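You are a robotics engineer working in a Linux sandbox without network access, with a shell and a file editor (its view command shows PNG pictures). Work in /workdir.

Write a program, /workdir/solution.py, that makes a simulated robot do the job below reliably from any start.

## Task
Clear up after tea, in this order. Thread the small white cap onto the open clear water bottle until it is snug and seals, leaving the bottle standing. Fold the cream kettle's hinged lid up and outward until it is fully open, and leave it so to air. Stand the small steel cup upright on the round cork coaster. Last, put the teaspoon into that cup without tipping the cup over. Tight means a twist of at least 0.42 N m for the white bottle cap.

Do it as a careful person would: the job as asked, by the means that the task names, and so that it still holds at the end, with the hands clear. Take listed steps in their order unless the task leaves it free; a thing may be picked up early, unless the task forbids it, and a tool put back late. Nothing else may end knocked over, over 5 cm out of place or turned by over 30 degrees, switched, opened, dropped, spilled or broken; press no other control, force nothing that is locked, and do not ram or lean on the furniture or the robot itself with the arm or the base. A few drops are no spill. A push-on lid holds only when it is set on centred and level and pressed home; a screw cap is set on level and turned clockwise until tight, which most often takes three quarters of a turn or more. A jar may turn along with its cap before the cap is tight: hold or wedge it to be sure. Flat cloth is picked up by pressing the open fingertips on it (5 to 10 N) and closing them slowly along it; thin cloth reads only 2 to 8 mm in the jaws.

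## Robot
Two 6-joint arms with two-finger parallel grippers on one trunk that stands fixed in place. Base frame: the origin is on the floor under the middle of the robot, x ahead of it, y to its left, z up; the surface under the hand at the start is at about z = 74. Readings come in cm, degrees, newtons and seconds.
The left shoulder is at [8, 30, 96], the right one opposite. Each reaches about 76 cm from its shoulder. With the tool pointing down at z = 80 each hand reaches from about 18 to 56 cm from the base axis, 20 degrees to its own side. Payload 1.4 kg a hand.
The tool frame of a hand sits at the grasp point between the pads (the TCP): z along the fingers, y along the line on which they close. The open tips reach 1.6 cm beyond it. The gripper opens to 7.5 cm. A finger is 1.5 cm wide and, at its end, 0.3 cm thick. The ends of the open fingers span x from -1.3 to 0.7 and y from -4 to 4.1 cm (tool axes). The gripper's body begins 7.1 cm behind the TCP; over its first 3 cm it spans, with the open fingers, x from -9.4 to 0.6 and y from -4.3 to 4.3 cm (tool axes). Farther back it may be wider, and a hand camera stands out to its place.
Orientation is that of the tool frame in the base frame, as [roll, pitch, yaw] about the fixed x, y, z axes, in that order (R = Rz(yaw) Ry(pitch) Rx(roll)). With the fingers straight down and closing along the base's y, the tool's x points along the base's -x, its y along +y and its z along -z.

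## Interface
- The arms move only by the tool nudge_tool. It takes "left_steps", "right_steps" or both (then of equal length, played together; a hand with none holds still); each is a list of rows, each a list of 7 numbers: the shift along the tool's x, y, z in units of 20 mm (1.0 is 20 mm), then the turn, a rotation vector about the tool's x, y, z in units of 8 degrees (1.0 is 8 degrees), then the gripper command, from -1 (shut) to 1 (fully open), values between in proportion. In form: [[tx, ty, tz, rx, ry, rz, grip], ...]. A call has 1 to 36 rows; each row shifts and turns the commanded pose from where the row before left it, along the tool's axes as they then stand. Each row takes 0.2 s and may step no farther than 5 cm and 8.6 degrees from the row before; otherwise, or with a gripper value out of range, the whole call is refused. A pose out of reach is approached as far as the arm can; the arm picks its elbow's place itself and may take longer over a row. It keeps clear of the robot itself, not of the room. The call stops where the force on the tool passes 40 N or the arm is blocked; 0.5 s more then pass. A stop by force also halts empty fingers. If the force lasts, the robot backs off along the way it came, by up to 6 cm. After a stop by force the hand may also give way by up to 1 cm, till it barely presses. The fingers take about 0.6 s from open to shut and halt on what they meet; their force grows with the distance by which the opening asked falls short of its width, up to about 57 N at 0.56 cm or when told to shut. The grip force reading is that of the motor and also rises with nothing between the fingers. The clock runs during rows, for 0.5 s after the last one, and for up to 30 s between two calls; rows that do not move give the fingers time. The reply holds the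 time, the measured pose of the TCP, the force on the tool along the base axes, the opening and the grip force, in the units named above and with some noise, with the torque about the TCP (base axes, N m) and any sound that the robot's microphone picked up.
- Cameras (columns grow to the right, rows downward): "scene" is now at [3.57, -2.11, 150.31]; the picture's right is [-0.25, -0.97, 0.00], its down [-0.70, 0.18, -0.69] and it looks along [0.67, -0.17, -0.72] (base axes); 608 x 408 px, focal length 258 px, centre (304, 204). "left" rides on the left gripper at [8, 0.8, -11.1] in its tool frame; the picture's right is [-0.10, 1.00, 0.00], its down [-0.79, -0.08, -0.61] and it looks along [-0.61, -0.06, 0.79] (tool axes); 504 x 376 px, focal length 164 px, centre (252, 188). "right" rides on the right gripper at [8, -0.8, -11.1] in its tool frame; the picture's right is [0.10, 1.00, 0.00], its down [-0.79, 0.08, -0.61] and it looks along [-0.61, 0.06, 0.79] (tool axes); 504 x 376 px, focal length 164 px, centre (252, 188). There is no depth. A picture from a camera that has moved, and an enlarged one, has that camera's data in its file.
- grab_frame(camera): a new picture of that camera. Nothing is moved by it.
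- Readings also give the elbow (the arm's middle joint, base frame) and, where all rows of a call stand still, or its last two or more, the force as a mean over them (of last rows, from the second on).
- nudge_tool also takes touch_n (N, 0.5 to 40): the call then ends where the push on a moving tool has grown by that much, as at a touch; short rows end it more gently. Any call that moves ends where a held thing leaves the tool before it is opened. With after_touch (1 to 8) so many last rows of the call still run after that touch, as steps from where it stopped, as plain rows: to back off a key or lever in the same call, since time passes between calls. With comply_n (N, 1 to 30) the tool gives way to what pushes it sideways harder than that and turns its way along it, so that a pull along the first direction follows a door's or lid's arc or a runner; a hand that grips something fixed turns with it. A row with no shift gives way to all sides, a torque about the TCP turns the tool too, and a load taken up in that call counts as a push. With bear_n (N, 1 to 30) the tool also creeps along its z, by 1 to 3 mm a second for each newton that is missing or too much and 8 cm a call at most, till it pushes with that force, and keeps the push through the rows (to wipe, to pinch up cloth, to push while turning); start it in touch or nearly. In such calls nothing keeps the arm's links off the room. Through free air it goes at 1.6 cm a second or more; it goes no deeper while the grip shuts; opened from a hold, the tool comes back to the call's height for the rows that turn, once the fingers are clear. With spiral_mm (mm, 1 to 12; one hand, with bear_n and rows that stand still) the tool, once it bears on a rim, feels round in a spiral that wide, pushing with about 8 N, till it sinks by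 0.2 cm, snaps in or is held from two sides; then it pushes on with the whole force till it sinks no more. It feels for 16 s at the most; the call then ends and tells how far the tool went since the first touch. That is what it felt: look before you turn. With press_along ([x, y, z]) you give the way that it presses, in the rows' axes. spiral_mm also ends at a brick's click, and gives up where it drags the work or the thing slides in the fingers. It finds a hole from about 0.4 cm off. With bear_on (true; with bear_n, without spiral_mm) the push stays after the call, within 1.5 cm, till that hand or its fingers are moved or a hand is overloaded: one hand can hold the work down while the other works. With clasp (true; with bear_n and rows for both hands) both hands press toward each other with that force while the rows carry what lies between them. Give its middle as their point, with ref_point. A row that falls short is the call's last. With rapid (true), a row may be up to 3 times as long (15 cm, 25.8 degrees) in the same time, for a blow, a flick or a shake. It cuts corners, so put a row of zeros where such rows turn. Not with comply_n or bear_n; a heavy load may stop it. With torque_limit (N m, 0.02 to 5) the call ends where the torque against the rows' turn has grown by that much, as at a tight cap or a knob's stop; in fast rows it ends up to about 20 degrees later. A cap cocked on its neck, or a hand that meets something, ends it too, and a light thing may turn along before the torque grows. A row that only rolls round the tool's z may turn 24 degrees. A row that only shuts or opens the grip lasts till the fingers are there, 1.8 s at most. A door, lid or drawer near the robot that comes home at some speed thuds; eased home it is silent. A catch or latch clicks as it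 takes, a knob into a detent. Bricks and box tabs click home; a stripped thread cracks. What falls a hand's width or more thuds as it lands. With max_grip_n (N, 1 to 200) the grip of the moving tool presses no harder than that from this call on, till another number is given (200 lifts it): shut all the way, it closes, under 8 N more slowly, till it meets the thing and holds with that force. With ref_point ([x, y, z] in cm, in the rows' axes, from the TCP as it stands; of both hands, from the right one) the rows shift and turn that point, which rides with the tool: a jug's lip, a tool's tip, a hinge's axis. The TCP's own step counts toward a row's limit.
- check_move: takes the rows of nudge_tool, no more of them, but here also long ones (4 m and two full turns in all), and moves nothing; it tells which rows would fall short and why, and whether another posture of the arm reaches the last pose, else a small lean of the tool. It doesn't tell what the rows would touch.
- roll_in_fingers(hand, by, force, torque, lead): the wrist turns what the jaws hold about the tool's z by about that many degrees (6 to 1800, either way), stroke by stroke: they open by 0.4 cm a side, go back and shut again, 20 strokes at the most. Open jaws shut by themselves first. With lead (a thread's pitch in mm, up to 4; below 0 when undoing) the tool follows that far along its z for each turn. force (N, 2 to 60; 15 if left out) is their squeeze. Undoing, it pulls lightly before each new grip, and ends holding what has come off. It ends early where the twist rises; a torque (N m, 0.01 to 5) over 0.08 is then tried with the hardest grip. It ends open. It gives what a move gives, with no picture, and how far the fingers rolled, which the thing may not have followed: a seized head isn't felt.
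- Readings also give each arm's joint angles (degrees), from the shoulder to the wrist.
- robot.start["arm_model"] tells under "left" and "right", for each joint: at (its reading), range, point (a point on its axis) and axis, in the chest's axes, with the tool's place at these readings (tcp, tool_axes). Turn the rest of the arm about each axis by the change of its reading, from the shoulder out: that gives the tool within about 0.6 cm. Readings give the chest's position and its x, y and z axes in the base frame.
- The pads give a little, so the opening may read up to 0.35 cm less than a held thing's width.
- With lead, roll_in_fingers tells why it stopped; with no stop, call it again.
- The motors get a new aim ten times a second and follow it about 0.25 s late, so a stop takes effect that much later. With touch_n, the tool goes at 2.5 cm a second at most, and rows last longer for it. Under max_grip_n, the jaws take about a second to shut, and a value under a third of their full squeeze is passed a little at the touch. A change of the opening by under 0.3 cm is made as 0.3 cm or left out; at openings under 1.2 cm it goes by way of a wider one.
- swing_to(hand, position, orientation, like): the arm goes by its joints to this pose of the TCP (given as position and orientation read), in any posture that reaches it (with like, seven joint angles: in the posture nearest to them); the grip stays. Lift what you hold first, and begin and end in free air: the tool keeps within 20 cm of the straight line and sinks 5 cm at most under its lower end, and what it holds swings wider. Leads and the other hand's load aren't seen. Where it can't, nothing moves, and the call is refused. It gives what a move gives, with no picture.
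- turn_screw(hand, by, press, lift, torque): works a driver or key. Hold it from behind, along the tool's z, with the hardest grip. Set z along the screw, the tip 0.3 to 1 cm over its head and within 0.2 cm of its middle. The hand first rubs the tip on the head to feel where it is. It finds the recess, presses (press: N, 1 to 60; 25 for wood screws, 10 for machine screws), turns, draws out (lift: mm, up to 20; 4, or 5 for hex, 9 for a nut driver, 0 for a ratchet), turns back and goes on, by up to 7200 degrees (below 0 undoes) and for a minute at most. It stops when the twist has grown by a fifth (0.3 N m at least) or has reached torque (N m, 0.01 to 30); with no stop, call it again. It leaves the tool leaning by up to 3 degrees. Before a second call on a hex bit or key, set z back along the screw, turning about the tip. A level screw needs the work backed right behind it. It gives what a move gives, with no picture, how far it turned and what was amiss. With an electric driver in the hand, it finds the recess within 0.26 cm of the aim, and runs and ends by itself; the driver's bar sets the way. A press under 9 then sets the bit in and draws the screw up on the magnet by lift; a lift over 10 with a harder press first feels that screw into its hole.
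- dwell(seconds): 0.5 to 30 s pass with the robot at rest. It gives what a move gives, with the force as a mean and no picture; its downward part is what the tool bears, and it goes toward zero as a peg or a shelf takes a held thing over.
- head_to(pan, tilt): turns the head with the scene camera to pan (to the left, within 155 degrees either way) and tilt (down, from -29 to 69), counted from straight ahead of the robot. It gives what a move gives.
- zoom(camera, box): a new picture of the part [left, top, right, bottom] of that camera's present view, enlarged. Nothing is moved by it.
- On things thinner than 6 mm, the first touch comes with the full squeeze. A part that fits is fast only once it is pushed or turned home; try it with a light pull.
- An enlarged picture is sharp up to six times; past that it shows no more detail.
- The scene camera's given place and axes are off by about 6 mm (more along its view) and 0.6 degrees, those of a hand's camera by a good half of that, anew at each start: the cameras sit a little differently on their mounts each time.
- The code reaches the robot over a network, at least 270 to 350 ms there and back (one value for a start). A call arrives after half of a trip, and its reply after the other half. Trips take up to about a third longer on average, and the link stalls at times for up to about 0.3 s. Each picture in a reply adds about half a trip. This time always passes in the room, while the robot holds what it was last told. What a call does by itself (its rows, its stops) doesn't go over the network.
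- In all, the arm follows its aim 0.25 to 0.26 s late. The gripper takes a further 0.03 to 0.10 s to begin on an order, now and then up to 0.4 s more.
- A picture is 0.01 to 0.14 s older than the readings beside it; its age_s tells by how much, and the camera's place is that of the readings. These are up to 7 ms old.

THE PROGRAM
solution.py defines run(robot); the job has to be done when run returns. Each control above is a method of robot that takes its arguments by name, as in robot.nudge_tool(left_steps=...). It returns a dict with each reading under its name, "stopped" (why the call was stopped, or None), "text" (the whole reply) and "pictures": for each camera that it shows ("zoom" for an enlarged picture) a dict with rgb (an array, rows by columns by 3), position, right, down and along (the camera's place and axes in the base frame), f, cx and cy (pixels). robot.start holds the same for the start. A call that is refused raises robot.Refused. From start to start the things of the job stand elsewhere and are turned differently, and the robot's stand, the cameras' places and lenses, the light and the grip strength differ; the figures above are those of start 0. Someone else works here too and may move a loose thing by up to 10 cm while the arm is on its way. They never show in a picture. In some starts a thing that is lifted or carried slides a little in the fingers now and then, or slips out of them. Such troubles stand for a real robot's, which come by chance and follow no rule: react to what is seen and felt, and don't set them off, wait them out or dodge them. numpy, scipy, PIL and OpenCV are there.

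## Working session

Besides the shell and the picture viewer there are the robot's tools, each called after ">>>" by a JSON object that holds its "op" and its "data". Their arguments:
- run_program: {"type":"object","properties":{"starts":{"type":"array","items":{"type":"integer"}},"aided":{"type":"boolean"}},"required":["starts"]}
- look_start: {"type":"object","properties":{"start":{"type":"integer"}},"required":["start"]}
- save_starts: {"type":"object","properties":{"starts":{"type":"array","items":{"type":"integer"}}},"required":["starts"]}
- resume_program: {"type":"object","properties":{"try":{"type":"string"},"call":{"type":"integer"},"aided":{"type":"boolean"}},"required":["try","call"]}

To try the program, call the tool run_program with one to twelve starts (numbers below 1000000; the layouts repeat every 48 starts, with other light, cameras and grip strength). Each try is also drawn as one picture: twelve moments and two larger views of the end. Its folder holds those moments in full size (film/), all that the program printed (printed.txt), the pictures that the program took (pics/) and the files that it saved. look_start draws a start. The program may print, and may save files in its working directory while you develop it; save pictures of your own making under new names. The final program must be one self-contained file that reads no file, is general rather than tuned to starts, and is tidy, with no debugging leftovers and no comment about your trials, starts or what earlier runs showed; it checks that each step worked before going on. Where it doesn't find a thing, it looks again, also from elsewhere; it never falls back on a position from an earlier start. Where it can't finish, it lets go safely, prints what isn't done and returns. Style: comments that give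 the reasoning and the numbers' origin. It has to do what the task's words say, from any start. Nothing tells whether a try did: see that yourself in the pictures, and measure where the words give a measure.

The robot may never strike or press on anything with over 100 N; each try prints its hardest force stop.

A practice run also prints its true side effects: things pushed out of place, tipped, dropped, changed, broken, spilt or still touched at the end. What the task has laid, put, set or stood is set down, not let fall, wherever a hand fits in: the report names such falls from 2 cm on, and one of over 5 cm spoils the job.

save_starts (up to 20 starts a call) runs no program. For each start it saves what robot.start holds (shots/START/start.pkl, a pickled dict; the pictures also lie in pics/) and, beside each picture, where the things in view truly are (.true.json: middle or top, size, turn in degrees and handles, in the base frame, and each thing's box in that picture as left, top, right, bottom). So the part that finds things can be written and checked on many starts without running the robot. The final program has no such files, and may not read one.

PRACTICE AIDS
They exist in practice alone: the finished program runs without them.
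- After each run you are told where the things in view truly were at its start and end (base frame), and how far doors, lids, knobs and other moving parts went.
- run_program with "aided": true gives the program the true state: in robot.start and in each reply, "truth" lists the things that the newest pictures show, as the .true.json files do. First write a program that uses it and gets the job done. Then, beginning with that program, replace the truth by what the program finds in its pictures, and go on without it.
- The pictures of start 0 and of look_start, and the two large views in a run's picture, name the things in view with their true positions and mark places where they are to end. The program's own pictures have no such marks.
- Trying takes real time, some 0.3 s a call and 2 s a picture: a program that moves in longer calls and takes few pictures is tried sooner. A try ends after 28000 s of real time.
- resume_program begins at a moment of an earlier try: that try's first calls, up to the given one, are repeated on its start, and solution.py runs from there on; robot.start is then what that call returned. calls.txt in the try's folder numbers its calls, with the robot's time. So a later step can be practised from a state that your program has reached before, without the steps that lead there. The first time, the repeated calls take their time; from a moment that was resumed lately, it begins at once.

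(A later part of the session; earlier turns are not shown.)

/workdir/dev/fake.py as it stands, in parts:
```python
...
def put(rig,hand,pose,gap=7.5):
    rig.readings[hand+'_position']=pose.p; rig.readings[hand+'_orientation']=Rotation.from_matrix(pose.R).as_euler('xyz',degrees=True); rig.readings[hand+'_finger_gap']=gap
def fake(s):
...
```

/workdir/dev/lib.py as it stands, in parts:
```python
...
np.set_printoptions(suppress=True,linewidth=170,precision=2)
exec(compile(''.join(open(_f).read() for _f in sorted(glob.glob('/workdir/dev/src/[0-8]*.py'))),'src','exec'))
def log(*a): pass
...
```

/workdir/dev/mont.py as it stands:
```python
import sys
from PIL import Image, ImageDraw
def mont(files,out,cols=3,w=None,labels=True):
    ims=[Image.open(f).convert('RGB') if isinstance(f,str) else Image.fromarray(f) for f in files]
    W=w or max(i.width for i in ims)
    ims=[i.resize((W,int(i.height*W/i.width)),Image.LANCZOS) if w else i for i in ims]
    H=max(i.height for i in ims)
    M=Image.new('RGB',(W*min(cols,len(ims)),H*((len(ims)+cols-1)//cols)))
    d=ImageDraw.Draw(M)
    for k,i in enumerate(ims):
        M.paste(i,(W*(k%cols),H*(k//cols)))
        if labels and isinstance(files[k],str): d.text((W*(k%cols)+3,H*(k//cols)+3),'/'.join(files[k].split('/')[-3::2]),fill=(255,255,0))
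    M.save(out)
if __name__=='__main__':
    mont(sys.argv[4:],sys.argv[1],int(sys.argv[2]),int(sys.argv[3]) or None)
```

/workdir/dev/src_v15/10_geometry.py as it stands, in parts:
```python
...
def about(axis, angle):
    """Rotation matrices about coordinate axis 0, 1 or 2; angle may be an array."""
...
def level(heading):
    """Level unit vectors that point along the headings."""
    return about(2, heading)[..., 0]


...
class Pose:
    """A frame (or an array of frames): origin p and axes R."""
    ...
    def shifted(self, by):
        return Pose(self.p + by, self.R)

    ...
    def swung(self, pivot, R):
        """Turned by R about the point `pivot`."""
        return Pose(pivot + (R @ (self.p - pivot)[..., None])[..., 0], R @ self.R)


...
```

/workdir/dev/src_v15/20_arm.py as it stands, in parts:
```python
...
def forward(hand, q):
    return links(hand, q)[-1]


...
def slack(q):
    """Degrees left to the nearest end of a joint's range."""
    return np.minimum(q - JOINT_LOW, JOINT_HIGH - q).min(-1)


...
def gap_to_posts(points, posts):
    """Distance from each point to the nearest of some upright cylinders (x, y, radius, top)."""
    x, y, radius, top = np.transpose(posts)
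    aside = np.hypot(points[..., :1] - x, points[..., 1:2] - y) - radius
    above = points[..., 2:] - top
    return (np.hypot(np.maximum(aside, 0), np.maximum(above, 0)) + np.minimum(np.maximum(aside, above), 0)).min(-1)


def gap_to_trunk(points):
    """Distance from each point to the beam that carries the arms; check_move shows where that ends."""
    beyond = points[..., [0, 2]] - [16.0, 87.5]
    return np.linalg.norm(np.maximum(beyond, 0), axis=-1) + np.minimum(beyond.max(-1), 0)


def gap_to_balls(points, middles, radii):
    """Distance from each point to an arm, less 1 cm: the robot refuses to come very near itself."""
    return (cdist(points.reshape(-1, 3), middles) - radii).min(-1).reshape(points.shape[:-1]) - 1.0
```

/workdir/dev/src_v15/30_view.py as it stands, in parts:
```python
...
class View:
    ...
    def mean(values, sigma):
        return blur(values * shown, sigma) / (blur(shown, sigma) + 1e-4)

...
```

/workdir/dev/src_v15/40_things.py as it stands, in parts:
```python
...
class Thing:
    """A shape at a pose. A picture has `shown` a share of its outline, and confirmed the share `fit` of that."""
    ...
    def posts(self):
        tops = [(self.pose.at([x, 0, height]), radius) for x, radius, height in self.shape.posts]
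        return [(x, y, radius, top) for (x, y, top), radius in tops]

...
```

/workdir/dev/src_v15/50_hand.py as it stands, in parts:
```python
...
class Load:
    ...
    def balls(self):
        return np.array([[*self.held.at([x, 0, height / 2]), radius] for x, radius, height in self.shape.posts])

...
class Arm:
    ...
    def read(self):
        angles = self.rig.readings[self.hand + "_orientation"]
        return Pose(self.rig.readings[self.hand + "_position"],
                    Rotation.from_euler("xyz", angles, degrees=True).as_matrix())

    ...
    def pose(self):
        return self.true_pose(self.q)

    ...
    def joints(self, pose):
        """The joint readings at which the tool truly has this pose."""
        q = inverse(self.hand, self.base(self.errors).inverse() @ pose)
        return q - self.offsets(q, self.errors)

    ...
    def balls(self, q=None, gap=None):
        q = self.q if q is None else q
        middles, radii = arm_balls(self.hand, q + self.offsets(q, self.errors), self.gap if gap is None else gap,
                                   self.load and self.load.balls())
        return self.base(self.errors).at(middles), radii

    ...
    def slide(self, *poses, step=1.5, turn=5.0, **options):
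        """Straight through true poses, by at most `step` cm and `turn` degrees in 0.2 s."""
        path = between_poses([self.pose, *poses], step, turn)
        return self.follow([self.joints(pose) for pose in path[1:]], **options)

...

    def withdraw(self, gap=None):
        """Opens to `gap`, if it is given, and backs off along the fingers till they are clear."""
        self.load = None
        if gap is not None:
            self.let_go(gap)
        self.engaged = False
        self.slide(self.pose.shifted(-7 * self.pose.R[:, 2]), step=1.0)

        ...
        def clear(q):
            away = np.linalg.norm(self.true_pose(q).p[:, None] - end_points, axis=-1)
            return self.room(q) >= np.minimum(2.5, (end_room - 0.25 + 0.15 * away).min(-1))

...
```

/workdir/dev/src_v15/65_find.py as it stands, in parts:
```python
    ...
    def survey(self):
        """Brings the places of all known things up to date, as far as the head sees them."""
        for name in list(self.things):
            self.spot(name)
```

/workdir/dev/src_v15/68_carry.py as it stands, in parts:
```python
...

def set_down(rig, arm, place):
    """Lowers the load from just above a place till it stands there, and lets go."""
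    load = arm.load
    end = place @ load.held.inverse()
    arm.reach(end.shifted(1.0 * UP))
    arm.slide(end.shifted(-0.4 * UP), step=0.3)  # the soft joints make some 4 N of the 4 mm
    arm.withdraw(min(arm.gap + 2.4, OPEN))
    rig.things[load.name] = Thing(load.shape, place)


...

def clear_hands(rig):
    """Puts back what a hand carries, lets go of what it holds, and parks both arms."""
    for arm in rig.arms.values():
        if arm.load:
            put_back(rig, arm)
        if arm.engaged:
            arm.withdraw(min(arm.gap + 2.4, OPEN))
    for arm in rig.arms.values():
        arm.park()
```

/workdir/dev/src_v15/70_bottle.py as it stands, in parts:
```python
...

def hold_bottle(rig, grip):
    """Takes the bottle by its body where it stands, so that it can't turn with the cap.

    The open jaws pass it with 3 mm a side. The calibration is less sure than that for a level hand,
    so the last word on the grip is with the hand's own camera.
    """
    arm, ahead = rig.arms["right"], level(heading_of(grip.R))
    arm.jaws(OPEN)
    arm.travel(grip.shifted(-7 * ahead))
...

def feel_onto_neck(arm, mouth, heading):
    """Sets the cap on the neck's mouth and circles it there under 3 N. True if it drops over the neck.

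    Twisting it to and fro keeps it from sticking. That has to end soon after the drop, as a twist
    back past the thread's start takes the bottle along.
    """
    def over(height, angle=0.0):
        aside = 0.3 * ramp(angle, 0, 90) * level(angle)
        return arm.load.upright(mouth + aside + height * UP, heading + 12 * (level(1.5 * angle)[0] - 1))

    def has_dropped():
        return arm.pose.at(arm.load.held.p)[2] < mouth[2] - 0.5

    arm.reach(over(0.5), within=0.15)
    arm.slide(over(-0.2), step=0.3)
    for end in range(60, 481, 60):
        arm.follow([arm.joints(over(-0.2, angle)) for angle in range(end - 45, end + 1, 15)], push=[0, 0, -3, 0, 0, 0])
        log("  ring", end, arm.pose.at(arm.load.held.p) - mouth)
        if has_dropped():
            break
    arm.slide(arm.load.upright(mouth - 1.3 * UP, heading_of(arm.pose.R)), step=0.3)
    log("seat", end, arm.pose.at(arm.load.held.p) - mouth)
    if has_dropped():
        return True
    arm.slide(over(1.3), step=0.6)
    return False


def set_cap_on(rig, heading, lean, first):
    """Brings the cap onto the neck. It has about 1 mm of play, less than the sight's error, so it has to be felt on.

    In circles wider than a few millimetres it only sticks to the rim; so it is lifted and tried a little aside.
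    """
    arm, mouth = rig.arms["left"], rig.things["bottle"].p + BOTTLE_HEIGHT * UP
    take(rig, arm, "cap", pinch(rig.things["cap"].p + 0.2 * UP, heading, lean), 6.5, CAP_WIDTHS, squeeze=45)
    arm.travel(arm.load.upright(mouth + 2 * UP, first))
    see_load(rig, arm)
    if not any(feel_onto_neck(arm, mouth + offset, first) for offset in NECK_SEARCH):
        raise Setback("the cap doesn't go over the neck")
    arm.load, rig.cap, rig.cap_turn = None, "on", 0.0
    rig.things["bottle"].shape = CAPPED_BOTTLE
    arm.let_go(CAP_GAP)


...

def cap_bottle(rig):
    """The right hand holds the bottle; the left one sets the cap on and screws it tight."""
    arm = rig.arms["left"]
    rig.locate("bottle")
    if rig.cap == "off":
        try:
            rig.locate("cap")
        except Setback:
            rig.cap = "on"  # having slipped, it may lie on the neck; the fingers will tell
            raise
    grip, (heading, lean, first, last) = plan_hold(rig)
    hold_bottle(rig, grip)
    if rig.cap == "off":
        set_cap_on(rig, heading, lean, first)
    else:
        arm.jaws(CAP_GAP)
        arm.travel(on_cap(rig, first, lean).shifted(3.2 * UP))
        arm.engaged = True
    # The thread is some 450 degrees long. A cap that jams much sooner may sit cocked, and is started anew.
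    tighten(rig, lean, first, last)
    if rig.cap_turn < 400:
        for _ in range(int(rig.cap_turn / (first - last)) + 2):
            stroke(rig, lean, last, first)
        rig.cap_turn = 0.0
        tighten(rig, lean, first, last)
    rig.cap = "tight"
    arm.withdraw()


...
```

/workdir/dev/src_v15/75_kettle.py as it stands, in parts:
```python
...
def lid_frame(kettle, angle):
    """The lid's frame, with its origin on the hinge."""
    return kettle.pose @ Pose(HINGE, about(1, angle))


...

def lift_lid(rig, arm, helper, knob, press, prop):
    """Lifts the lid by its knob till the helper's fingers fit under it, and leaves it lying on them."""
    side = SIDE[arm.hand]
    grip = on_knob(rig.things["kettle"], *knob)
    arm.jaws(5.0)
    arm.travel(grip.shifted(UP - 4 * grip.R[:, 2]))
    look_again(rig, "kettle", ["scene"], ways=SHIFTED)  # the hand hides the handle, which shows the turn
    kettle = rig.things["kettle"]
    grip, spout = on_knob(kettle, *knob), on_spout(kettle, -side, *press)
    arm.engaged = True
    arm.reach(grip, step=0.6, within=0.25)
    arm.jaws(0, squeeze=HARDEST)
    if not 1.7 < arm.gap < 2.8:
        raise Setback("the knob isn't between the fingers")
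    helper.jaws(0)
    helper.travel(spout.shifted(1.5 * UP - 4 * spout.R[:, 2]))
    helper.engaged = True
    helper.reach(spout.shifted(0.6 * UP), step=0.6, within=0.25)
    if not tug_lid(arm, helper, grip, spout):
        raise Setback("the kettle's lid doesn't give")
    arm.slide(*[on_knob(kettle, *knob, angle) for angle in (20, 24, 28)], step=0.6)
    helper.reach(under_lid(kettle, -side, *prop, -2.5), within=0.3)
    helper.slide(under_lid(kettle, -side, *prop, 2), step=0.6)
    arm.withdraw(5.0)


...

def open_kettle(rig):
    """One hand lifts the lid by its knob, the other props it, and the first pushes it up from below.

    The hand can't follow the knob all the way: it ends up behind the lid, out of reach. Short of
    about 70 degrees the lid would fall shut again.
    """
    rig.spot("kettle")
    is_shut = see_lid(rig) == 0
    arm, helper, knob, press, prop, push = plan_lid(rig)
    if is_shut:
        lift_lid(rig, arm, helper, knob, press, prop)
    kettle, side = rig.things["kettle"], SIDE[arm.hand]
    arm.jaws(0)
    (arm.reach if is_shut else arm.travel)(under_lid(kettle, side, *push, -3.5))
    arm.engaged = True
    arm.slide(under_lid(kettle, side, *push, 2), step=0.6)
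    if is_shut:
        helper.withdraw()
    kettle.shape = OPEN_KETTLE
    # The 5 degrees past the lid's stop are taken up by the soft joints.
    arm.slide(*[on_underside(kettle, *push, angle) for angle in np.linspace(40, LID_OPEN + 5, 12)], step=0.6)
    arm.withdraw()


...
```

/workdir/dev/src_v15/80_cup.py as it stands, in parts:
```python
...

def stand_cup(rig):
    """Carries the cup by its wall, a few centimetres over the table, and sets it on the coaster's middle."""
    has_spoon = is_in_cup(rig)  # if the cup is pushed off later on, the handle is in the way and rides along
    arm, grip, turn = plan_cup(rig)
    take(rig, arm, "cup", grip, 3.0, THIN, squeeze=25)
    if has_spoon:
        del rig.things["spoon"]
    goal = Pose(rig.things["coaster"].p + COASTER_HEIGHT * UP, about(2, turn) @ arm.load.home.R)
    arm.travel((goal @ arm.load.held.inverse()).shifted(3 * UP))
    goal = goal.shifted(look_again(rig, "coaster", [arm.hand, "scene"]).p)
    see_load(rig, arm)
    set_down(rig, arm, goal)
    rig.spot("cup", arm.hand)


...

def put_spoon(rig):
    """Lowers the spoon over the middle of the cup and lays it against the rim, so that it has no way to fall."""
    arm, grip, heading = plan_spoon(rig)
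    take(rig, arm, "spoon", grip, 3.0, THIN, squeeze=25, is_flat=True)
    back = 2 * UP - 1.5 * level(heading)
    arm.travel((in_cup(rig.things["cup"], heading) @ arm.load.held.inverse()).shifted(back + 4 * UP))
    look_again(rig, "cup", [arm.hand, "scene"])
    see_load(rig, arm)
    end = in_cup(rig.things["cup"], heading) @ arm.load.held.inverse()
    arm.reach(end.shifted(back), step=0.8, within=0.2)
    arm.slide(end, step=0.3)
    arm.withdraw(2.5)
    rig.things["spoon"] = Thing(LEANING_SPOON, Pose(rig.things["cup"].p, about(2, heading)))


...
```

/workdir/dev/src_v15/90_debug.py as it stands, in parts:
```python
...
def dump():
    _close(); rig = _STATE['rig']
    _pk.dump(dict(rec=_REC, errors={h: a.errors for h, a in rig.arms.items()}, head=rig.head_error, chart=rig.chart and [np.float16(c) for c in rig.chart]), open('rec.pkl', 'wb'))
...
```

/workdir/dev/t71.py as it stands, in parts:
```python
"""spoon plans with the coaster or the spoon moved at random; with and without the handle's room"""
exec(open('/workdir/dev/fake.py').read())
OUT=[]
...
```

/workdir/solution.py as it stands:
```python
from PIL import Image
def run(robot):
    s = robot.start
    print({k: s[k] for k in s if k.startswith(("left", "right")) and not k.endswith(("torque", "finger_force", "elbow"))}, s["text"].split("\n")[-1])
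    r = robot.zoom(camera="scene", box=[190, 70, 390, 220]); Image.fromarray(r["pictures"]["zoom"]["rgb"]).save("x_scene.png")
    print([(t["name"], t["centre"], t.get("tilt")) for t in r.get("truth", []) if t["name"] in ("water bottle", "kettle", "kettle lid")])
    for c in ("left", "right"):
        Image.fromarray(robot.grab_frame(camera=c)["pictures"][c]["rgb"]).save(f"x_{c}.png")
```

>>> {"op": "resume_program", "data": {"try": "075_start501", "call": 218, "aided": true}}

```text
start 501: the program ran to its end; ended at 342 s after 3 calls; force stops 0; side effects: water bottle was pushed out of place; water bottle/cap is still touched; kettle lid is still touched; picture: runs/077_start501/film.png
truly, at the start (base frame, cm): water bottle middle [44.6, 7.3, 82.9], turned 152.0 degrees; kettle lid middle [64.6, 8.1, 93.9], turned to -0.0 degrees (shut 0.0, open 82.0); steel cup middle [59.2, -20.6, 76.6], turned -69.0 degrees; coaster middle [50.3, -3.2, 74.3], turned -55.0 degrees; teaspoon middle [33.9, -6.5, 74.7], turned -58.0 degrees; white bottle cap middle [38.9, 19.1, 74.8], turned -135.0 degrees; wipe pack lid middle [37.5, 53.8, 79.0], turned to -0.0 degrees (shut 0.0, open 150.0); wet wipe pack middle [37.4, 53.7, 76.6], turned 157.0 degrees; steel flask middle [63.0, 52.9, 84.6], turned 105.0 degrees; kettle middle [66.6, 10.0, 83.8], turned 45.0 degrees; blue bottle cap middle [76.2, 32.2, 89.8], turned -135.0 degrees; frosted bottle middle [76.2, 32.2, 82.1], turned -135.0 degrees; white strainer collar middle [55.5, 64.5, 75.8], turned -135.0 degrees; crumpled wipe middle [48.7, 71.2, 74.8], its own corners [[51.7, 77.5, 74.5], [43.8, 73.5, 75.0], [44.7, 64.2, 74.9], [55.6, 76.0, 74.3]], 51% lying open; kettle switch middle [75.1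, 4.9, 76.2], turned to -0.0 degrees (shut 0.0, open 14.0)
truly, at the end (base frame, cm): water bottle middle [46.9, 12.8, 82.8], turned 146.0 degrees; kettle lid middle [65.0, 8.4, 96.8], turned to 30.2 degrees (shut 0.0, open 82.0); steel cup middle [59.2, -20.6, 76.6], turned -69.0 degrees; coaster middle [50.3, -3.2, 74.3], turned -55.0 degrees; teaspoon middle [33.9, -6.5, 74.7], turned -58.0 degrees; kettle middle [66.5, 9.8, 83.8], turned 44.0 degrees; white bottle cap middle [48.9, 17.2, 89.6], turned 143.0 degrees; blue bottle cap middle [76.2, 32.2, 89.8], turned -135.0 degrees; frosted bottle middle [76.2, 32.2, 82.1], turned -135.0 degrees; drying cloth middle [95.5, 0.5, 74.1], its own corners [[91.8, 19.2, 74.2], [77.3, -2.4, 74.5], [98.9, -17.3, 74.1], [113.4, 4.3, 74.3]], 100% lying open
truly, parts that move: kettle lid turns from 0 (shut) to 82 (open) degrees: -0 at the start, -0 to 30.2 on the way, 30.2 at the end; wipe pack lid turns from 0 (shut) to 150 (open) degrees: -0 at the start, -0 to -0 on the way, -0 at the end; kettle switch turns from 0 (shut) to 14 (open) degrees: -0 at the start, -0 to -0 on the way, -0 at the end
{'left_position': [57.12, 10.33, 102.61], 'left_orientation': [55.9, 81.2, 29.8], 'left_force': [0.4, 3.5, 11.2], 'left_finger_gap': 0.0, 'left_joint angles': [19.5, 19.8, 0.0, 123.2, -57.9, 83.1, -6.7], 'right_position': [64.66, 4.22, 95.44], 'right_orientation': [-147.4, 85.3, -71.4], 'right_force': [-6.2, -3.5, 0.9], 'right_finger_gap': 0.0, 'right_joint angles': [18.7, 63.7, 0.0, 53.4, -19.7, 32.9, -8.7], "left joints allow a turn about the tool's z of": [110.0, -120.0]} head pan, tilt: [-0.1, 55.0]
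[('water bottle', [46.9, 12.8, 82.8], 36), ('kettle lid', [65.0, 8.4, 96.8], None), ('kettle', [66.5, 9.8, 83.8], 0)]
```

```bash
cd /workdir && cp dev/final_v15.py solution.py && python3 dev/mont.py /tmp/m.png 3 600 runs/076_start501/x_scene.png runs/076_start501/x_left.png runs/076_start501/x_right.png runs/077_start501/x_scene.png runs/077_start501/x_left.png runs/077_start501/x_right.png; grep -h -E "^(take the knob|hold the kettle|prop the lid|push the lid)" runs/05[234]_start{165,213}/log.txt runs/047_start69/log.txt 2>/dev/null
```

```text
take the knob left -50.0 70.0 3.31
hold the kettle down right 0.0 90.0 1.22
prop the lid right -10.0 86.0 1.35
push the lid up left -40.0 82.0 2.4
take the knob left -45.0 70.0 3.31
hold the kettle down right 10.0 90.0 1.08
prop the lid right 0.0 86.0 1.82
push the lid up left -35.0 82.0 2.04
take the knob left -25.0 70.0 3.31
hold the kettle down right 35.0 90.0 0.78
prop the lid right 25.0 90.0 2.13
push the lid up left -25.0 78.0 1.88
take the knob left -25.0 70.0 2.98
hold the kettle down right 45.0 86.0 0.84
prop the lid right 30.0 86.0 2.0
push the lid up left -20.0 78.0 1.27
take the knob left -25.0 70.0 2.94
hold the kettle down right 45.0 86.0 0.84
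prop the lid right 30.0 86.0 2.0
push the lid up left -20.0 78.0 1.26
take the knob left -30.0 70.0 1.94
hold the kettle down right 45.0 86.0 0.89
prop the lid right 30.0 86.0 2.46
push the lid up left -20.0 78.0 1.4
take the knob left -25.0 70.0 3.05
```

View /tmp/m.png

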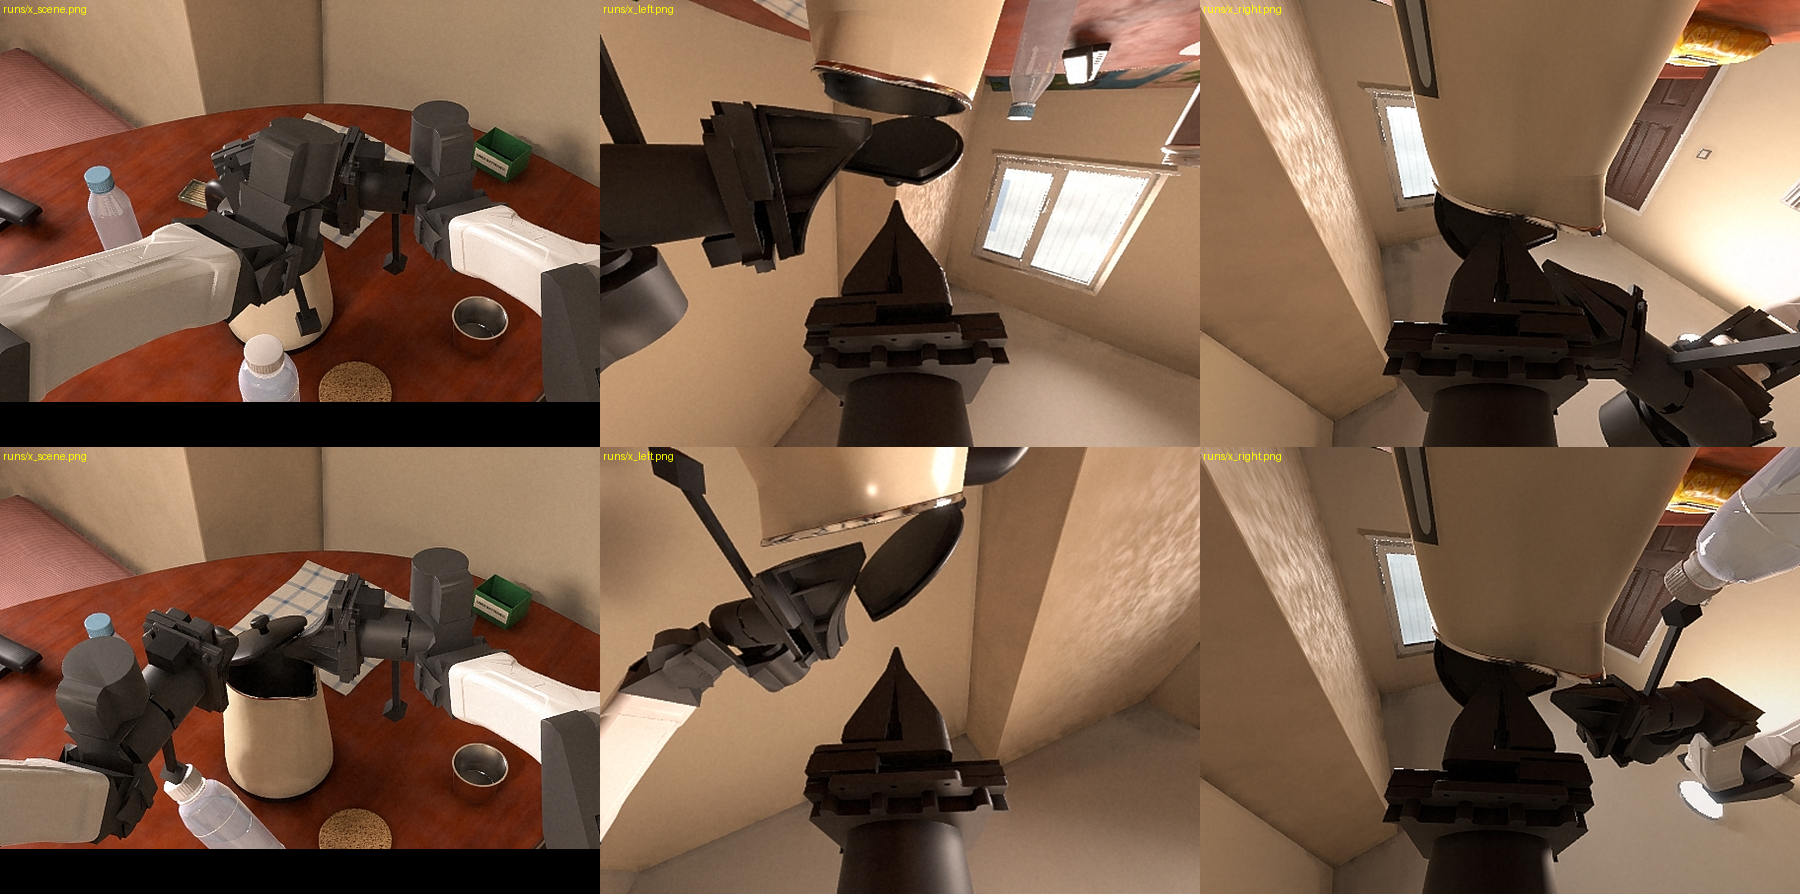

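```bash
cd /workdir && cat dev/fake.py; echo ------; cat dev/bench.py | head -60; echo ------; cat dev/tab.py; ls shots | wc -l; grep -l "fake.py" dev/*.py
```

```text
"""a rig without a robot, with the things where they truly are"""
exec(open('/workdir/dev/lib.py').read())
def truth_of(s):
    T={}
    for f in glob.glob(f'/workdir/shots/{s}/pics/*.true.json'):
        J=json.load(open(f)); T.update({t['name']:t for t in (J if isinstance(J,list) else J['things'])})
    return T
def put(rig,hand,pose,gap=7.5):
    rig.readings[hand+'_position']=pose.p; rig.readings[hand+'_orientation']=Rotation.from_matrix(pose.R).as_euler('xyz',degrees=True); rig.readings[hand+'_finger_gap']=gap
def fake(s):
    class R: start=pickle.load(open(f'/workdir/shots/{s}/start.pkl','rb'))
    rig=Rig(R); T=truth_of(s)
    for n in SHAPES:
        if NAMES[n] in T:
            c,y=truthxy(T,n); rig.things[n]=Thing(KETTLE if n=="kettle" else SHAPES[n],Pose([*c,TABLE],about(2,y)),1,1)
    for h in SIDE: put(rig,h,Pose([27,38*SIDE[h],97],aim(15*SIDE[h])))
    rig.whole['scene']=View(R.start['pictures']['scene'])
    return rig
------
import sys,glob,json,numpy as np
np.set_printoptions(precision=2,suppress=True)
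D=[]
for f in sorted(glob.glob(f'runs/{sys.argv[1]}_*/log.txt')):
    for l in open(f):
        if l.startswith('='): D.append([f.split('/')[1]]+json.loads(l[2:]))
def stat(sel):
    first=np.array([d[4][0] for d in sel]); last=np.array([d[4][-1] for d in sel]); n=np.array([len(d[4]) for d in sel]); allz=np.array([abs(e[2]) for d in sel for e in d[4]])
    return f'n={len(sel)} tries {n.mean():.2f} fail {(last[:,3]>=0.15).sum()} first rms {np.sqrt((first[:,:3]**2).mean(0))} bias {first[:,:3].mean(0)} maxz {allz.max():.2f} worst last {last[:,3].max():.2f}'
for e in sorted({d[2] for d in D}):
    for v in sorted({d[3] for d in D}): print(e,v,stat([d for d in D if d[2]==e and d[3]==v]))
for r in sorted({d[0] for d in D}):
  for h in ('left','right'):
    for v in sorted({d[3] for d in D}): print(r,h,v,stat([d for d in D if d[0]==r and d[3]==v and d[1]==h]))
------
import json,glob,pickle,numpy as np
def truth(s):
    T={}
    for c in ['scene','left','right']:
        for t in json.load(open(f'shots/{s}/pics/000_{c}.true.json'))['things']:
            T.setdefault(t['name'],t)
    return T
if __name__=='__main__':
  for s in range(36):
    T=truth(s); d=pickle.load(open(f'shots/{s}/start.pkl','rb'))
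    o=f'{s:2d} '
    for n,k in [('water bottle','B'),('white bottle cap','c'),('kettle','K'),('steel cup','U'),('coaster','O'),('teaspoon','S')]:
        t=T.get(n)
        o+=f"{k}({t['centre'][0]:.0f},{t['centre'][1]:.0f}"+(f",{t['yaw']:.0f}" if k in 'KS' else '')+") " if t else f'{k}None '
    l=T.get('kettle lid'); o+=f"ax{l['axis'][:2]} z{T['water bottle']['foot_top_z']} L{np.round(d['left_position'])} R{np.round(d['right_position'])} {d['head pan, tilt']} f{d['pictures']['scene']['f']} {d['pictures']['left']['f']}"
    print(o)
  names={}
  for s in range(36):
    for n,t in truth(s).items(): names.setdefault(n,[]).append(t)
  for n,l in names.items():
    print(n,len(l),set(tuple(t.get('size',())) for t in l), set(t.get('tilt') for t in l))
36
dev/t12.py
dev/t13.py
dev/t18.py
dev/t31.py
dev/t32.py
dev/t44.py
dev/t50.py
dev/t64.py
dev/t71.py
```

```bash
cd /workdir && cat dev/src/10_geometry.py; sed -n 1,17p dev/src/60_rig.py
```

```text
# ---------------------------------------------------------------------------- geometry

TABLE = 74.0
UP = np.array([0.0, 0.0, 1.0])
SIDE = {"left": 1.0, "right": -1.0}
OTHER = {"left": "right", "right": "left"}


def about(axis, angle):
    """Rotation matrices about coordinate axis 0, 1 or 2; angle may be an array."""
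    angle = np.radians(angle)
    i, j = (axis + 1) % 3, (axis + 2) % 3
    R = np.zeros(np.shape(angle) + (3, 3))
    R[..., axis, axis] = 1
    R[..., i, i] = R[..., j, j] = np.cos(angle)
    R[..., j, i] = np.sin(angle)
    R[..., i, j] = -np.sin(angle)
    return R


def turned(vector):
    """Rotation matrix of a rotation vector."""
    return Rotation.from_rotvec(vector, degrees=True).as_matrix()


def turn_of(R):
    """Rotation vector of a rotation matrix."""
    return Rotation.from_matrix(R).as_rotvec(degrees=True)


def aim(heading, lean=0.0, bank=0.0):
    """Tool axes with the fingers down, tipped toward `heading` by `lean` and sideways by `bank`.

    Without bank the jaws close along a level line, across the heading.
    """
    return about(2, heading) @ about(0, bank) @ about(1, 180 - np.asarray(lean, float))


def level(heading):
    """Level unit vectors that point along the headings."""
    return about(2, heading)[..., 0]


def bearing(vector):
    return np.degrees(np.arctan2(vector[..., 1], vector[..., 0]))


def heading_of(R):
    """The heading of tool axes, whatever their lean."""
    return wrap(bearing(R[..., 1]) - 90)


def wrap(angle):
    return (angle + 180) % 360 - 180


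def ramp(value, zero, one):
    """0 at `zero`, 1 at `one`, straight in between."""
    return np.clip((value - zero) / (one - zero), 0, 1)


def grid(*values):
    """All combinations of the values, as one flat array for each."""
    return [v.ravel().astype(float) for v in np.meshgrid(*values, indexing="ij")]


class Pose:
    """A frame (or an array of frames): origin p and axes R."""

    def __init__(self, p, R):
        self.p, self.R = np.asarray(p, float), np.asarray(R, float)

    def __matmul__(self, other):
        return Pose(self.at(other.p), self.R @ other.R)

    def __getitem__(self, index):
        return Pose(np.broadcast_to(self.p, self.R.shape[:-1])[index], self.R[index])

    def at(self, local):
        """Where a point given in this frame lies."""
        return self.p + (self.R @ np.asarray(local, float)[..., None])[..., 0]

    def inverse(self):
        back = np.swapaxes(self.R, -1, -2)
        return Pose(-(back @ self.p[..., None])[..., 0], back)

    def shifted(self, by):
        return Pose(self.p + by, self.R)

    def corrected(self, error):
        """Shifted by error[:3] and turned about its origin by the rotation vector error[3:]."""
        return Pose(self.p + error[:3], turned(error[3:]) @ self.R)

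    def error_to(self, other):
        return np.r_[other.p - self.p, turn_of(other.R @ self.R.T)]

    def distance(self, other, per_degree=0.1):
        error = self.error_to(other)
        return max(np.linalg.norm(error[:3]), per_degree * np.linalg.norm(error[3:]))

    def swung(self, pivot, R):
        """Turned by R about the point `pivot`."""
        return Pose(pivot + (R @ (self.p - pivot)[..., None])[..., 0], R @ self.R)


def placing(local, point, R):
    """The pose with axes R that puts its own point `local` on `point`."""
    return Pose(point - R @ np.asarray(local, float), R)


def between_poses(poses, step, turn):
    """The poses with as many more between them as keep each step within `step` cm and `turn` degrees."""
    path = [poses[0]]
    for here, there in zip(poses, poses[1:]):
        count = max(1, int(np.ceil(here.distance(there, step / turn) / step)))
        path += [here.corrected(here.error_to(there) * k / count) for k in range(1, count + 1)]
    return path


def on_table(camera, rays):
    """Where rays, given in a camera's axes, meet the table."""
    rays = rays @ camera.R.T
    return camera.p + rays * (TABLE - camera.p[2]) / np.minimum(rays[..., 2:], -1e-3)


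# ---------------------------------------------------------------------------- the whole robot

class Rig:
    """The robot, its calibration and what it knows of the table."""

    def __init__(self, robot):
        self.robot, self.readings = robot, robot.start
        self.things = {}  # where each thing that stands free was last seen
        self.cap = "off"  # then "on" the bottle's neck, then "tight"
        self.cap_turn = 0.0  # how far it has been screwed on
        self.arms = {hand: Arm(self, hand) for hand in SIDE}
        self.head_error = np.zeros(6)
        self.whole = {}  # the newest whole picture of each camera
        self.chart = None
```

>>> {"op": "save_starts", "data": {"starts": [36,37,38,39,40,41,42,43,44,45,46,47]}}

```text
shots/36: start.pkl, pics/000_scene.true.json, pics/000_right.true.json, pics/000_left.true.json
shots/37: start.pkl, pics/000_scene.true.json, pics/000_right.true.json, pics/000_left.true.json
shots/38: start.pkl, pics/000_scene.true.json, pics/000_right.true.json, pics/000_left.true.json
shots/39: start.pkl, pics/000_scene.true.json, pics/000_right.true.json, pics/000_left.true.json
shots/40: start.pkl, pics/000_scene.true.json, pics/000_right.true.json, pics/000_left.true.json
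shots/41: start.pkl, pics/000_scene.true.json, pics/000_right.true.json, pics/000_left.true.json
shots/42: start.pkl, pics/000_scene.true.json, pics/000_right.true.json, pics/000_left.true.json
shots/43: start.pkl, pics/000_scene.true.json, pics/000_right.true.json, pics/000_left.true.json
shots/44: start.pkl, pics/000_scene.true.json, pics/000_right.true.json, pics/000_left.true.json
shots/45: start.pkl, pics/000_scene.true.json, pics/000_right.true.json, pics/000_left.true.json
shots/46: start.pkl, pics/000_scene.true.json, pics/000_right.true.json, pics/000_left.true.json
shots/47: start.pkl, pics/000_scene.true.json, pics/000_right.true.json, pics/000_left.true.json
```

```bash
cd /workdir && cat > dev/dry.py <<'E'
"""kinematic dry run of the whole job: dry.py first last seeds [move]; lists the least room of each move from each obstacle"""
exec(open('/workdir/dev/fake.py').read())
import collections, multiprocessing as mp
LINES=''.join(open(_f).read() for _f in sorted(glob.glob('/workdir/dev/src/[0-8]*.py'))).split('\n')
REC=[]; PLANS=[]
def log(*a):
    if a and (str(a[0]).endswith('plan') or a[0] in ('hold','take the knob','hold the kettle down','prop the lid','push the lid up')): PLANS.append(a)
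SKIP=('follow','_follow','slide','glide','reach','travel','withdraw','let_go','<listcomp>','<genexpr>')
def where():
    f=sys._getframe(2)
    while f.f_code.co_name in SKIP: f=f.f_back
    g=f.f_back
    while g.f_code.co_name.startswith('<'): g=g.f_back
    return (g.f_code.co_name[:9]+'>' if f.f_code.co_name in ('take','set_down','park') else '')+f.f_code.co_name+': '+LINES[f.f_lineno-1].strip()[:60]
def _follow(self,way,push=None,**o):
    qs=np.vstack([self.q]+[np.asarray(q) for q in way]); qs=np.vstack([np.linspace(a,b,3)[1:] for a,b in zip(qs,qs[1:])])
    m,r=self.balls(qs); fin=np.arange(len(r))<FINGER_COUNT
    gaps={n:gap_to_posts(m,t.posts()) for n,t in self.rig.things.items()}
    if getattr(self.rig,'ajar',False):
        k=self.rig.things['kettle']; pts=lid_frame(k,30).at(np.vstack([LID_PLATE,0.5*LID_PLATE+[-3,0,0],[KNOB-HINGE]]))
        gaps['ajar lid']=cdist(m.reshape(-1,3),pts).min(-1).reshape(m.shape[:-1])-0.5
    gaps['table']=m[...,2]-TABLE; gaps['trunk']=gap_to_trunk(m); gaps['arm']=gap_to_balls(m,*self.rig.arms[OTHER[self.hand]].balls())+1
    w=where()
    for n,g in gaps.items():
        g=g-r
        REC.append((w,n,float(g[:,fin].min()),float(g[:,~fin].min())))
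    REC.append((w,'slack',9.,float(self.slack(qs).min())))
    put(self.rig,self.hand,forward(self.hand,qs[-1]),self.gap); self.command=self.read
Arm.follow=_follow
Arm.rest=lambda self:None
def _jaws(self,gap,squeeze=None):
    if squeeze:
        f=sys._getframe(1); n=f.f_code.co_name
        gap={'hold_bottle':6.4,'stroke':4.2,'lift_lid':2.2}.get(n) or {'cap':4.2}.get(f.f_locals['name'],0.6)
    self.rig.readings[self.hand+'_finger_gap']=gap
Arm.jaws=_jaws
Arm.torque=property(lambda self:np.array([0,0,0.9*(self.rig.cap_turn>420)]))
Rig.look=lambda self,name,camera='scene',guess=None,**k:Thing(self.things[name].shape,self.things[name].pose,1,1)
Rig.sight=Rig.picture=Rig.call=lambda *a,**k:None
def see_load(rig,arm): pass
def see_lid(rig): return 0
def is_in_cup(rig): return False
def tug_lid(arm,helper,knob,spout):
    helper.slide(spout.shifted(0.8*UP)); return True
_lift=lift_lid
def lift_lid(rig,*a):
    _lift(rig,*a); rig.ajar=True
_under=on_underside
def on_underside(kettle,*a):
    if sys._getframe(1).f_code.co_name=='<listcomp>' and sys._getframe(2).f_code.co_name=='open_kettle' or sys._getframe(1).f_code.co_name=='open_kettle': RIG[0].ajar=False
    return _under(kettle,*a)
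RIG=[None]
def one(job):
    s,seed,move=job; REC.clear(); PLANS.clear(); rnd=np.random.default_rng(1000*s+seed)
    rig=RIG[0]=fake(s); rig.whole['scene'].pose=Pose([3.5,0,150],rig.whole['scene'].pose.R)
    for h,a in rig.arms.items():
        a.errors=ERROR_USUAL+0.8*ERROR_SPREAD*rnd.normal(size=18).clip(-1.6,1.6)*(seed>0)
        put(rig,h,forward(h,a.joints(Pose([27,38*SIDE[h],97],aim(15*SIDE[h])))))
    k=rig.things['kettle']; k.pose=k.pose.swung(k.p,about(2,rnd.normal()*3*(seed>0)))
    if move:
        n=rnd.choice(move); t=rig.things[n]
        others=[p for m,o in rig.things.items() if m!=n for p in o.posts()]
        for _ in range(100):
            new=Thing(t.shape,t.pose.shifted(rnd.uniform(5,10)*level(rnd.uniform(0,360))),1,1)
            if all(np.hypot(x-a,y-b)>r+c+2 for x,y,r,_ in new.posts() for a,b,c,_ in others): rig.things[n]=new; break
    fails=[]; t0=time.time()
    for st in STEPS:
        try:
            clear_hands(rig); st.do(rig); rig.survey()
        except Setback as e: fails.append(f'{st.name[:12]}: {e}')
        for t in rig.things.values(): t.fit=t.shown=1
        rig.ajar=False
    try: clear_hands(rig)
    except Setback as e: fails.append(f'end: {e}')
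    best={}
    for w,n,a,b in REC:
        o=best.get((w,n),(99,99)); best[w,n]=(min(o[0],a),min(o[1],b))
    return job,best,fails,list(PLANS),time.time()-t0
TARGET={'hold_bottle':['bottle'],'set_cap_o':['cap','table','bottle'],'feel_onto':['bottle'],'stroke':['bottle'],'cap_bottle':['bottle'],'lift_lid':['kettle'],'tug_lid':['kettle'],'open_kettle':['kettle','ajar lid'],
        'stand_cup':['cup','coaster','table'],'put_spoon':['spoon','cup','table','coaster'],'clear_han':['bottle']}
if __name__=='__main__':
    a,b,n=map(int,sys.argv[1:4]); move=sys.argv[4].split(',') if len(sys.argv)>4 else None
    jobs=[(s,k,move) for s in range(a,b+1) for k in range(n)]
    with mp.Pool(2) as P: R=P.map(one,jobs,chunksize=2)
    pickle.dump(R,open('/tmp/dry.pkl','wb'))
    T=collections.defaultdict(list)
    for job,best,fails,_,_ in R:
        if fails: print(job[:2],fails)
        for (w,n),(f,body) in best.items():
            target=any(w.startswith(k) and n in v for k,v in TARGET.items())
            T[w,n].append((body if target else min(f,body),job[0],job[1]))
    for (w,n),v in T.items():
        v.sort(); low=[x for x in v if x[0]<0.3]
        if low: print(f'{w:80s} {n:8s} {len(low):3d}/{len(v)} ',' '.join(f'{x[0]:.1f}@{x[1]}.{x[2]}' for x in v[:4]))
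    print('mean time',np.mean([r[4] for r in R]))
E
export OMP_NUM_THREADS=1 OPENBLAS_NUM_THREADS=1; time python3 dev/dry.py 20 21 2
```

```text
set_cap_o>take: arm.slide(arm.pose.shifted(3 * UP), step=0.8)                    table      4/4  -1.0@20.1 -1.0@21.1 -1.0@20.0 -1.0@21.0
set_cap_on: arm.travel(arm.load.upright(mouth + 2 * UP, first))                  bottle     4/4  0.2@20.1 0.2@20.0 0.2@21.1 0.2@21.0
feel_onto_neck: arm.reach(over(0.5), within=0.15)                                bottle     4/4  -1.3@20.1 -1.3@20.0 -1.3@21.1 -1.3@21.0
feel_onto_neck: arm.slide(over(-0.2), step=0.3)                                  bottle     4/4  -2.0@20.1 -2.0@20.0 -2.0@21.1 -2.0@21.0
feel_onto_neck: arm.follow([arm.joints(over(-0.2, angle)) for angle in range     bottle     4/4  -2.0@20.1 -2.0@20.0 -2.0@21.1 -2.0@21.0
feel_onto_neck: arm.slide(arm.load.upright(mouth - 1.3 * UP, heading_of(arm.     bottle     4/4  -3.1@20.1 -3.1@20.0 -3.1@21.1 -3.1@21.0
lift_lid: helper.reach(under_lid(kettle, -side, *prop, -2.5), within=0           bottle     1/4  -3.2@20.1 1.5@20.0 14.2@21.1 14.5@21.0
open_kettle: (arm.reach if is_shut else arm.travel)(under_lid(kettle, sid        bottle     2/4  -2.3@21.0 -2.1@21.1 13.6@20.0 14.0@20.1
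stand_cup>take: arm.slide(arm.pose.shifted(3 * UP), step=0.8)                    table      4/4  -0.9@20.0 -0.9@21.0 -0.9@20.1 -0.9@21.1
stand_cup>set_down: arm.reach(end.shifted(1.0 * UP))                             coaster    4/4  -0.3@21.0 -0.3@20.0 -0.3@20.1 -0.3@21.1
stand_cup>set_down: arm.reach(end.shifted(1.0 * UP))                             table      2/4  0.3@21.0 0.3@20.0 0.3@20.1 0.3@21.1
stand_cup>set_down: arm.slide(end.shifted(-0.4 * UP), step=0.3)  # the soft join coaster    4/4  -1.7@21.0 -1.7@20.0 -1.7@20.1 -1.7@21.1
stand_cup>set_down: arm.slide(end.shifted(-0.4 * UP), step=0.3)  # the soft join table      4/4  -1.1@21.0 -1.1@20.0 -1.1@20.1 -1.1@21.1
put_spoon>take: arm.slide(arm.pose.shifted(3 * UP), step=0.8)                    table      4/4  -1.3@21.1 -1.3@20.0 -1.3@21.0 -1.3@20.1
put_spoon: arm.reach(end.shifted(back), step=0.8, within=0.2)                    cup        4/4  -2.9@21.0 -2.9@20.0 -2.9@20.1 -2.9@21.1
put_spoon: arm.slide(end, step=0.3)                                              cup        4/4  -4.9@21.0 -4.9@20.0 -4.9@20.1 -4.9@21.1
mean time 3.330631911754608
real	0m8.030s
user	0m12.616s
sys	0m1.057s
```

```bash
cd /workdir && python3 - <<'E'
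s=open('dev/dry.py').read()
s=s.replace("fin=np.arange(len(r))<FINGER_COUNT","i=np.arange(len(r)); fin=(i<FINGER_COUNT)|((i>=20)&(i<len(r)-12))")
open('dev/dry.py','w').write(s)
E
export OMP_NUM_THREADS=1 OPENBLAS_NUM_THREADS=1; time python3 dev/dry.py 0 47 5
```

```text
cap_bottle: arm.withdraw()                                                       slack     43/240  -8.7@37.4 -7.5@21.2 -6.8@37.0 -6.6@9.3
clear_han>park: self.travel(pose)                                                kettle     4/240  -0.2@29.3 -0.2@29.0 -0.1@29.1 -0.1@29.4
clear_han>park: self.travel(pose)                                                bottle    16/240  -0.8@24.2 -0.8@24.3 -0.7@24.1 -0.7@13.4
clear_han>park: self.travel(pose)                                                slack     38/240  -8.0@37.4 -7.1@21.2 -6.1@37.0 -5.8@37.1
lift_lid: helper.travel(spout.shifted(1.5 * UP - 4 * spout.R[:, 2]))             bottle    16/240  -0.6@31.0 -0.6@5.3 -0.5@5.2 -0.2@31.1
lift_lid: helper.reach(spout.shifted(0.6 * UP), step=0.6, within=0.25)           bottle    16/240  -0.6@31.0 -0.5@5.3 -0.4@5.2 -0.3@31.1
lift_lid: helper.reach(under_lid(kettle, -side, *prop, -2.5), within=0           bottle     2/240  -3.8@20.4 -3.2@20.1 1.1@31.1 1.1@31.3
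open_kettle: (arm.reach if is_shut else arm.travel)(under_lid(kettle, sid        bottle     4/240  -2.3@21.3 -2.3@21.0 -2.1@21.1 -2.1@21.2
open_kettle: helper.withdraw()                                                   bottle    16/240  -0.9@24.2 -0.8@24.3 -0.8@24.1 -0.8@13.4
put_spoon: arm.travel((in_cup(rig.things["cup"], heading) @ arm.load.he          slack      4/240  -23.7@27.2 -23.3@27.3 -22.9@46.4 -22.3@13.4
put_spoon: arm.withdraw(2.5)                                                     kettle     4/240  -0.1@29.3 -0.1@29.0 -0.1@29.1 -0.1@29.4
put_spoon: arm.withdraw(2.5)                                                     bottle     1/240  -1.1@6.3 0.5@45.2 0.5@45.0 0.5@45.3
put_spoon: arm.withdraw(2.5)                                                     slack      2/240  -0.5@2.1 -0.3@27.1 0.8@2.0 0.9@25.1
mean time 3.9949813306331636
real	8m4.910s
user	15m25.261s
sys	0m27.108s
```

```bash
cd /workdir && ls runs/075_start501/pics | tail -62 | head -22 | tr '\n' ' '; python3 - <<'E'
import glob,sys
sys.path.insert(0,'dev')
from mont import mont
from PIL import Image
import numpy as np
fs=sorted(glob.glob('runs/075_start501/pics/*.png'),key=lambda f:int(f.split('/')[-1].split('_')[0]))
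calls=[l.split() for l in open('runs/075_start501/calls.txt')]
pc=[int(c[0]) for c in calls if c[3] in('zoom','grab_frame')]
fs=fs[-len(pc):]
sel=[f for f,n in zip(fs,pc) if 244<=n<=268]
import cv2
ims=[]
for f,n in zip(fs,pc):
    if 244<=n<=268:
        im=cv2.resize(np.array(Image.open(f).convert('RGB')),(300,210),interpolation=cv2.INTER_AREA); cv2.putText(im,str(n),(3,14),0,0.5,(255,255,0),1); ims.append(im)
mont(ims,'/tmp/m.png',6,300)
E
```

```text
454_right.json 454_right.png 455_zoom.json 455_zoom.png 456_zoom.json 456_zoom.png 463_zoom.json 463_zoom.png 464_zoom.json 464_zoom.png 465_zoom.json 465_zoom.png 466_zoom.json 466_zoom.png 467_zoom.json 467_zoom.png 468_zoom.json 468_zoom.png 469_zoom.json 469_zoom.png 470_zoom.json 470_zoom.png 
```

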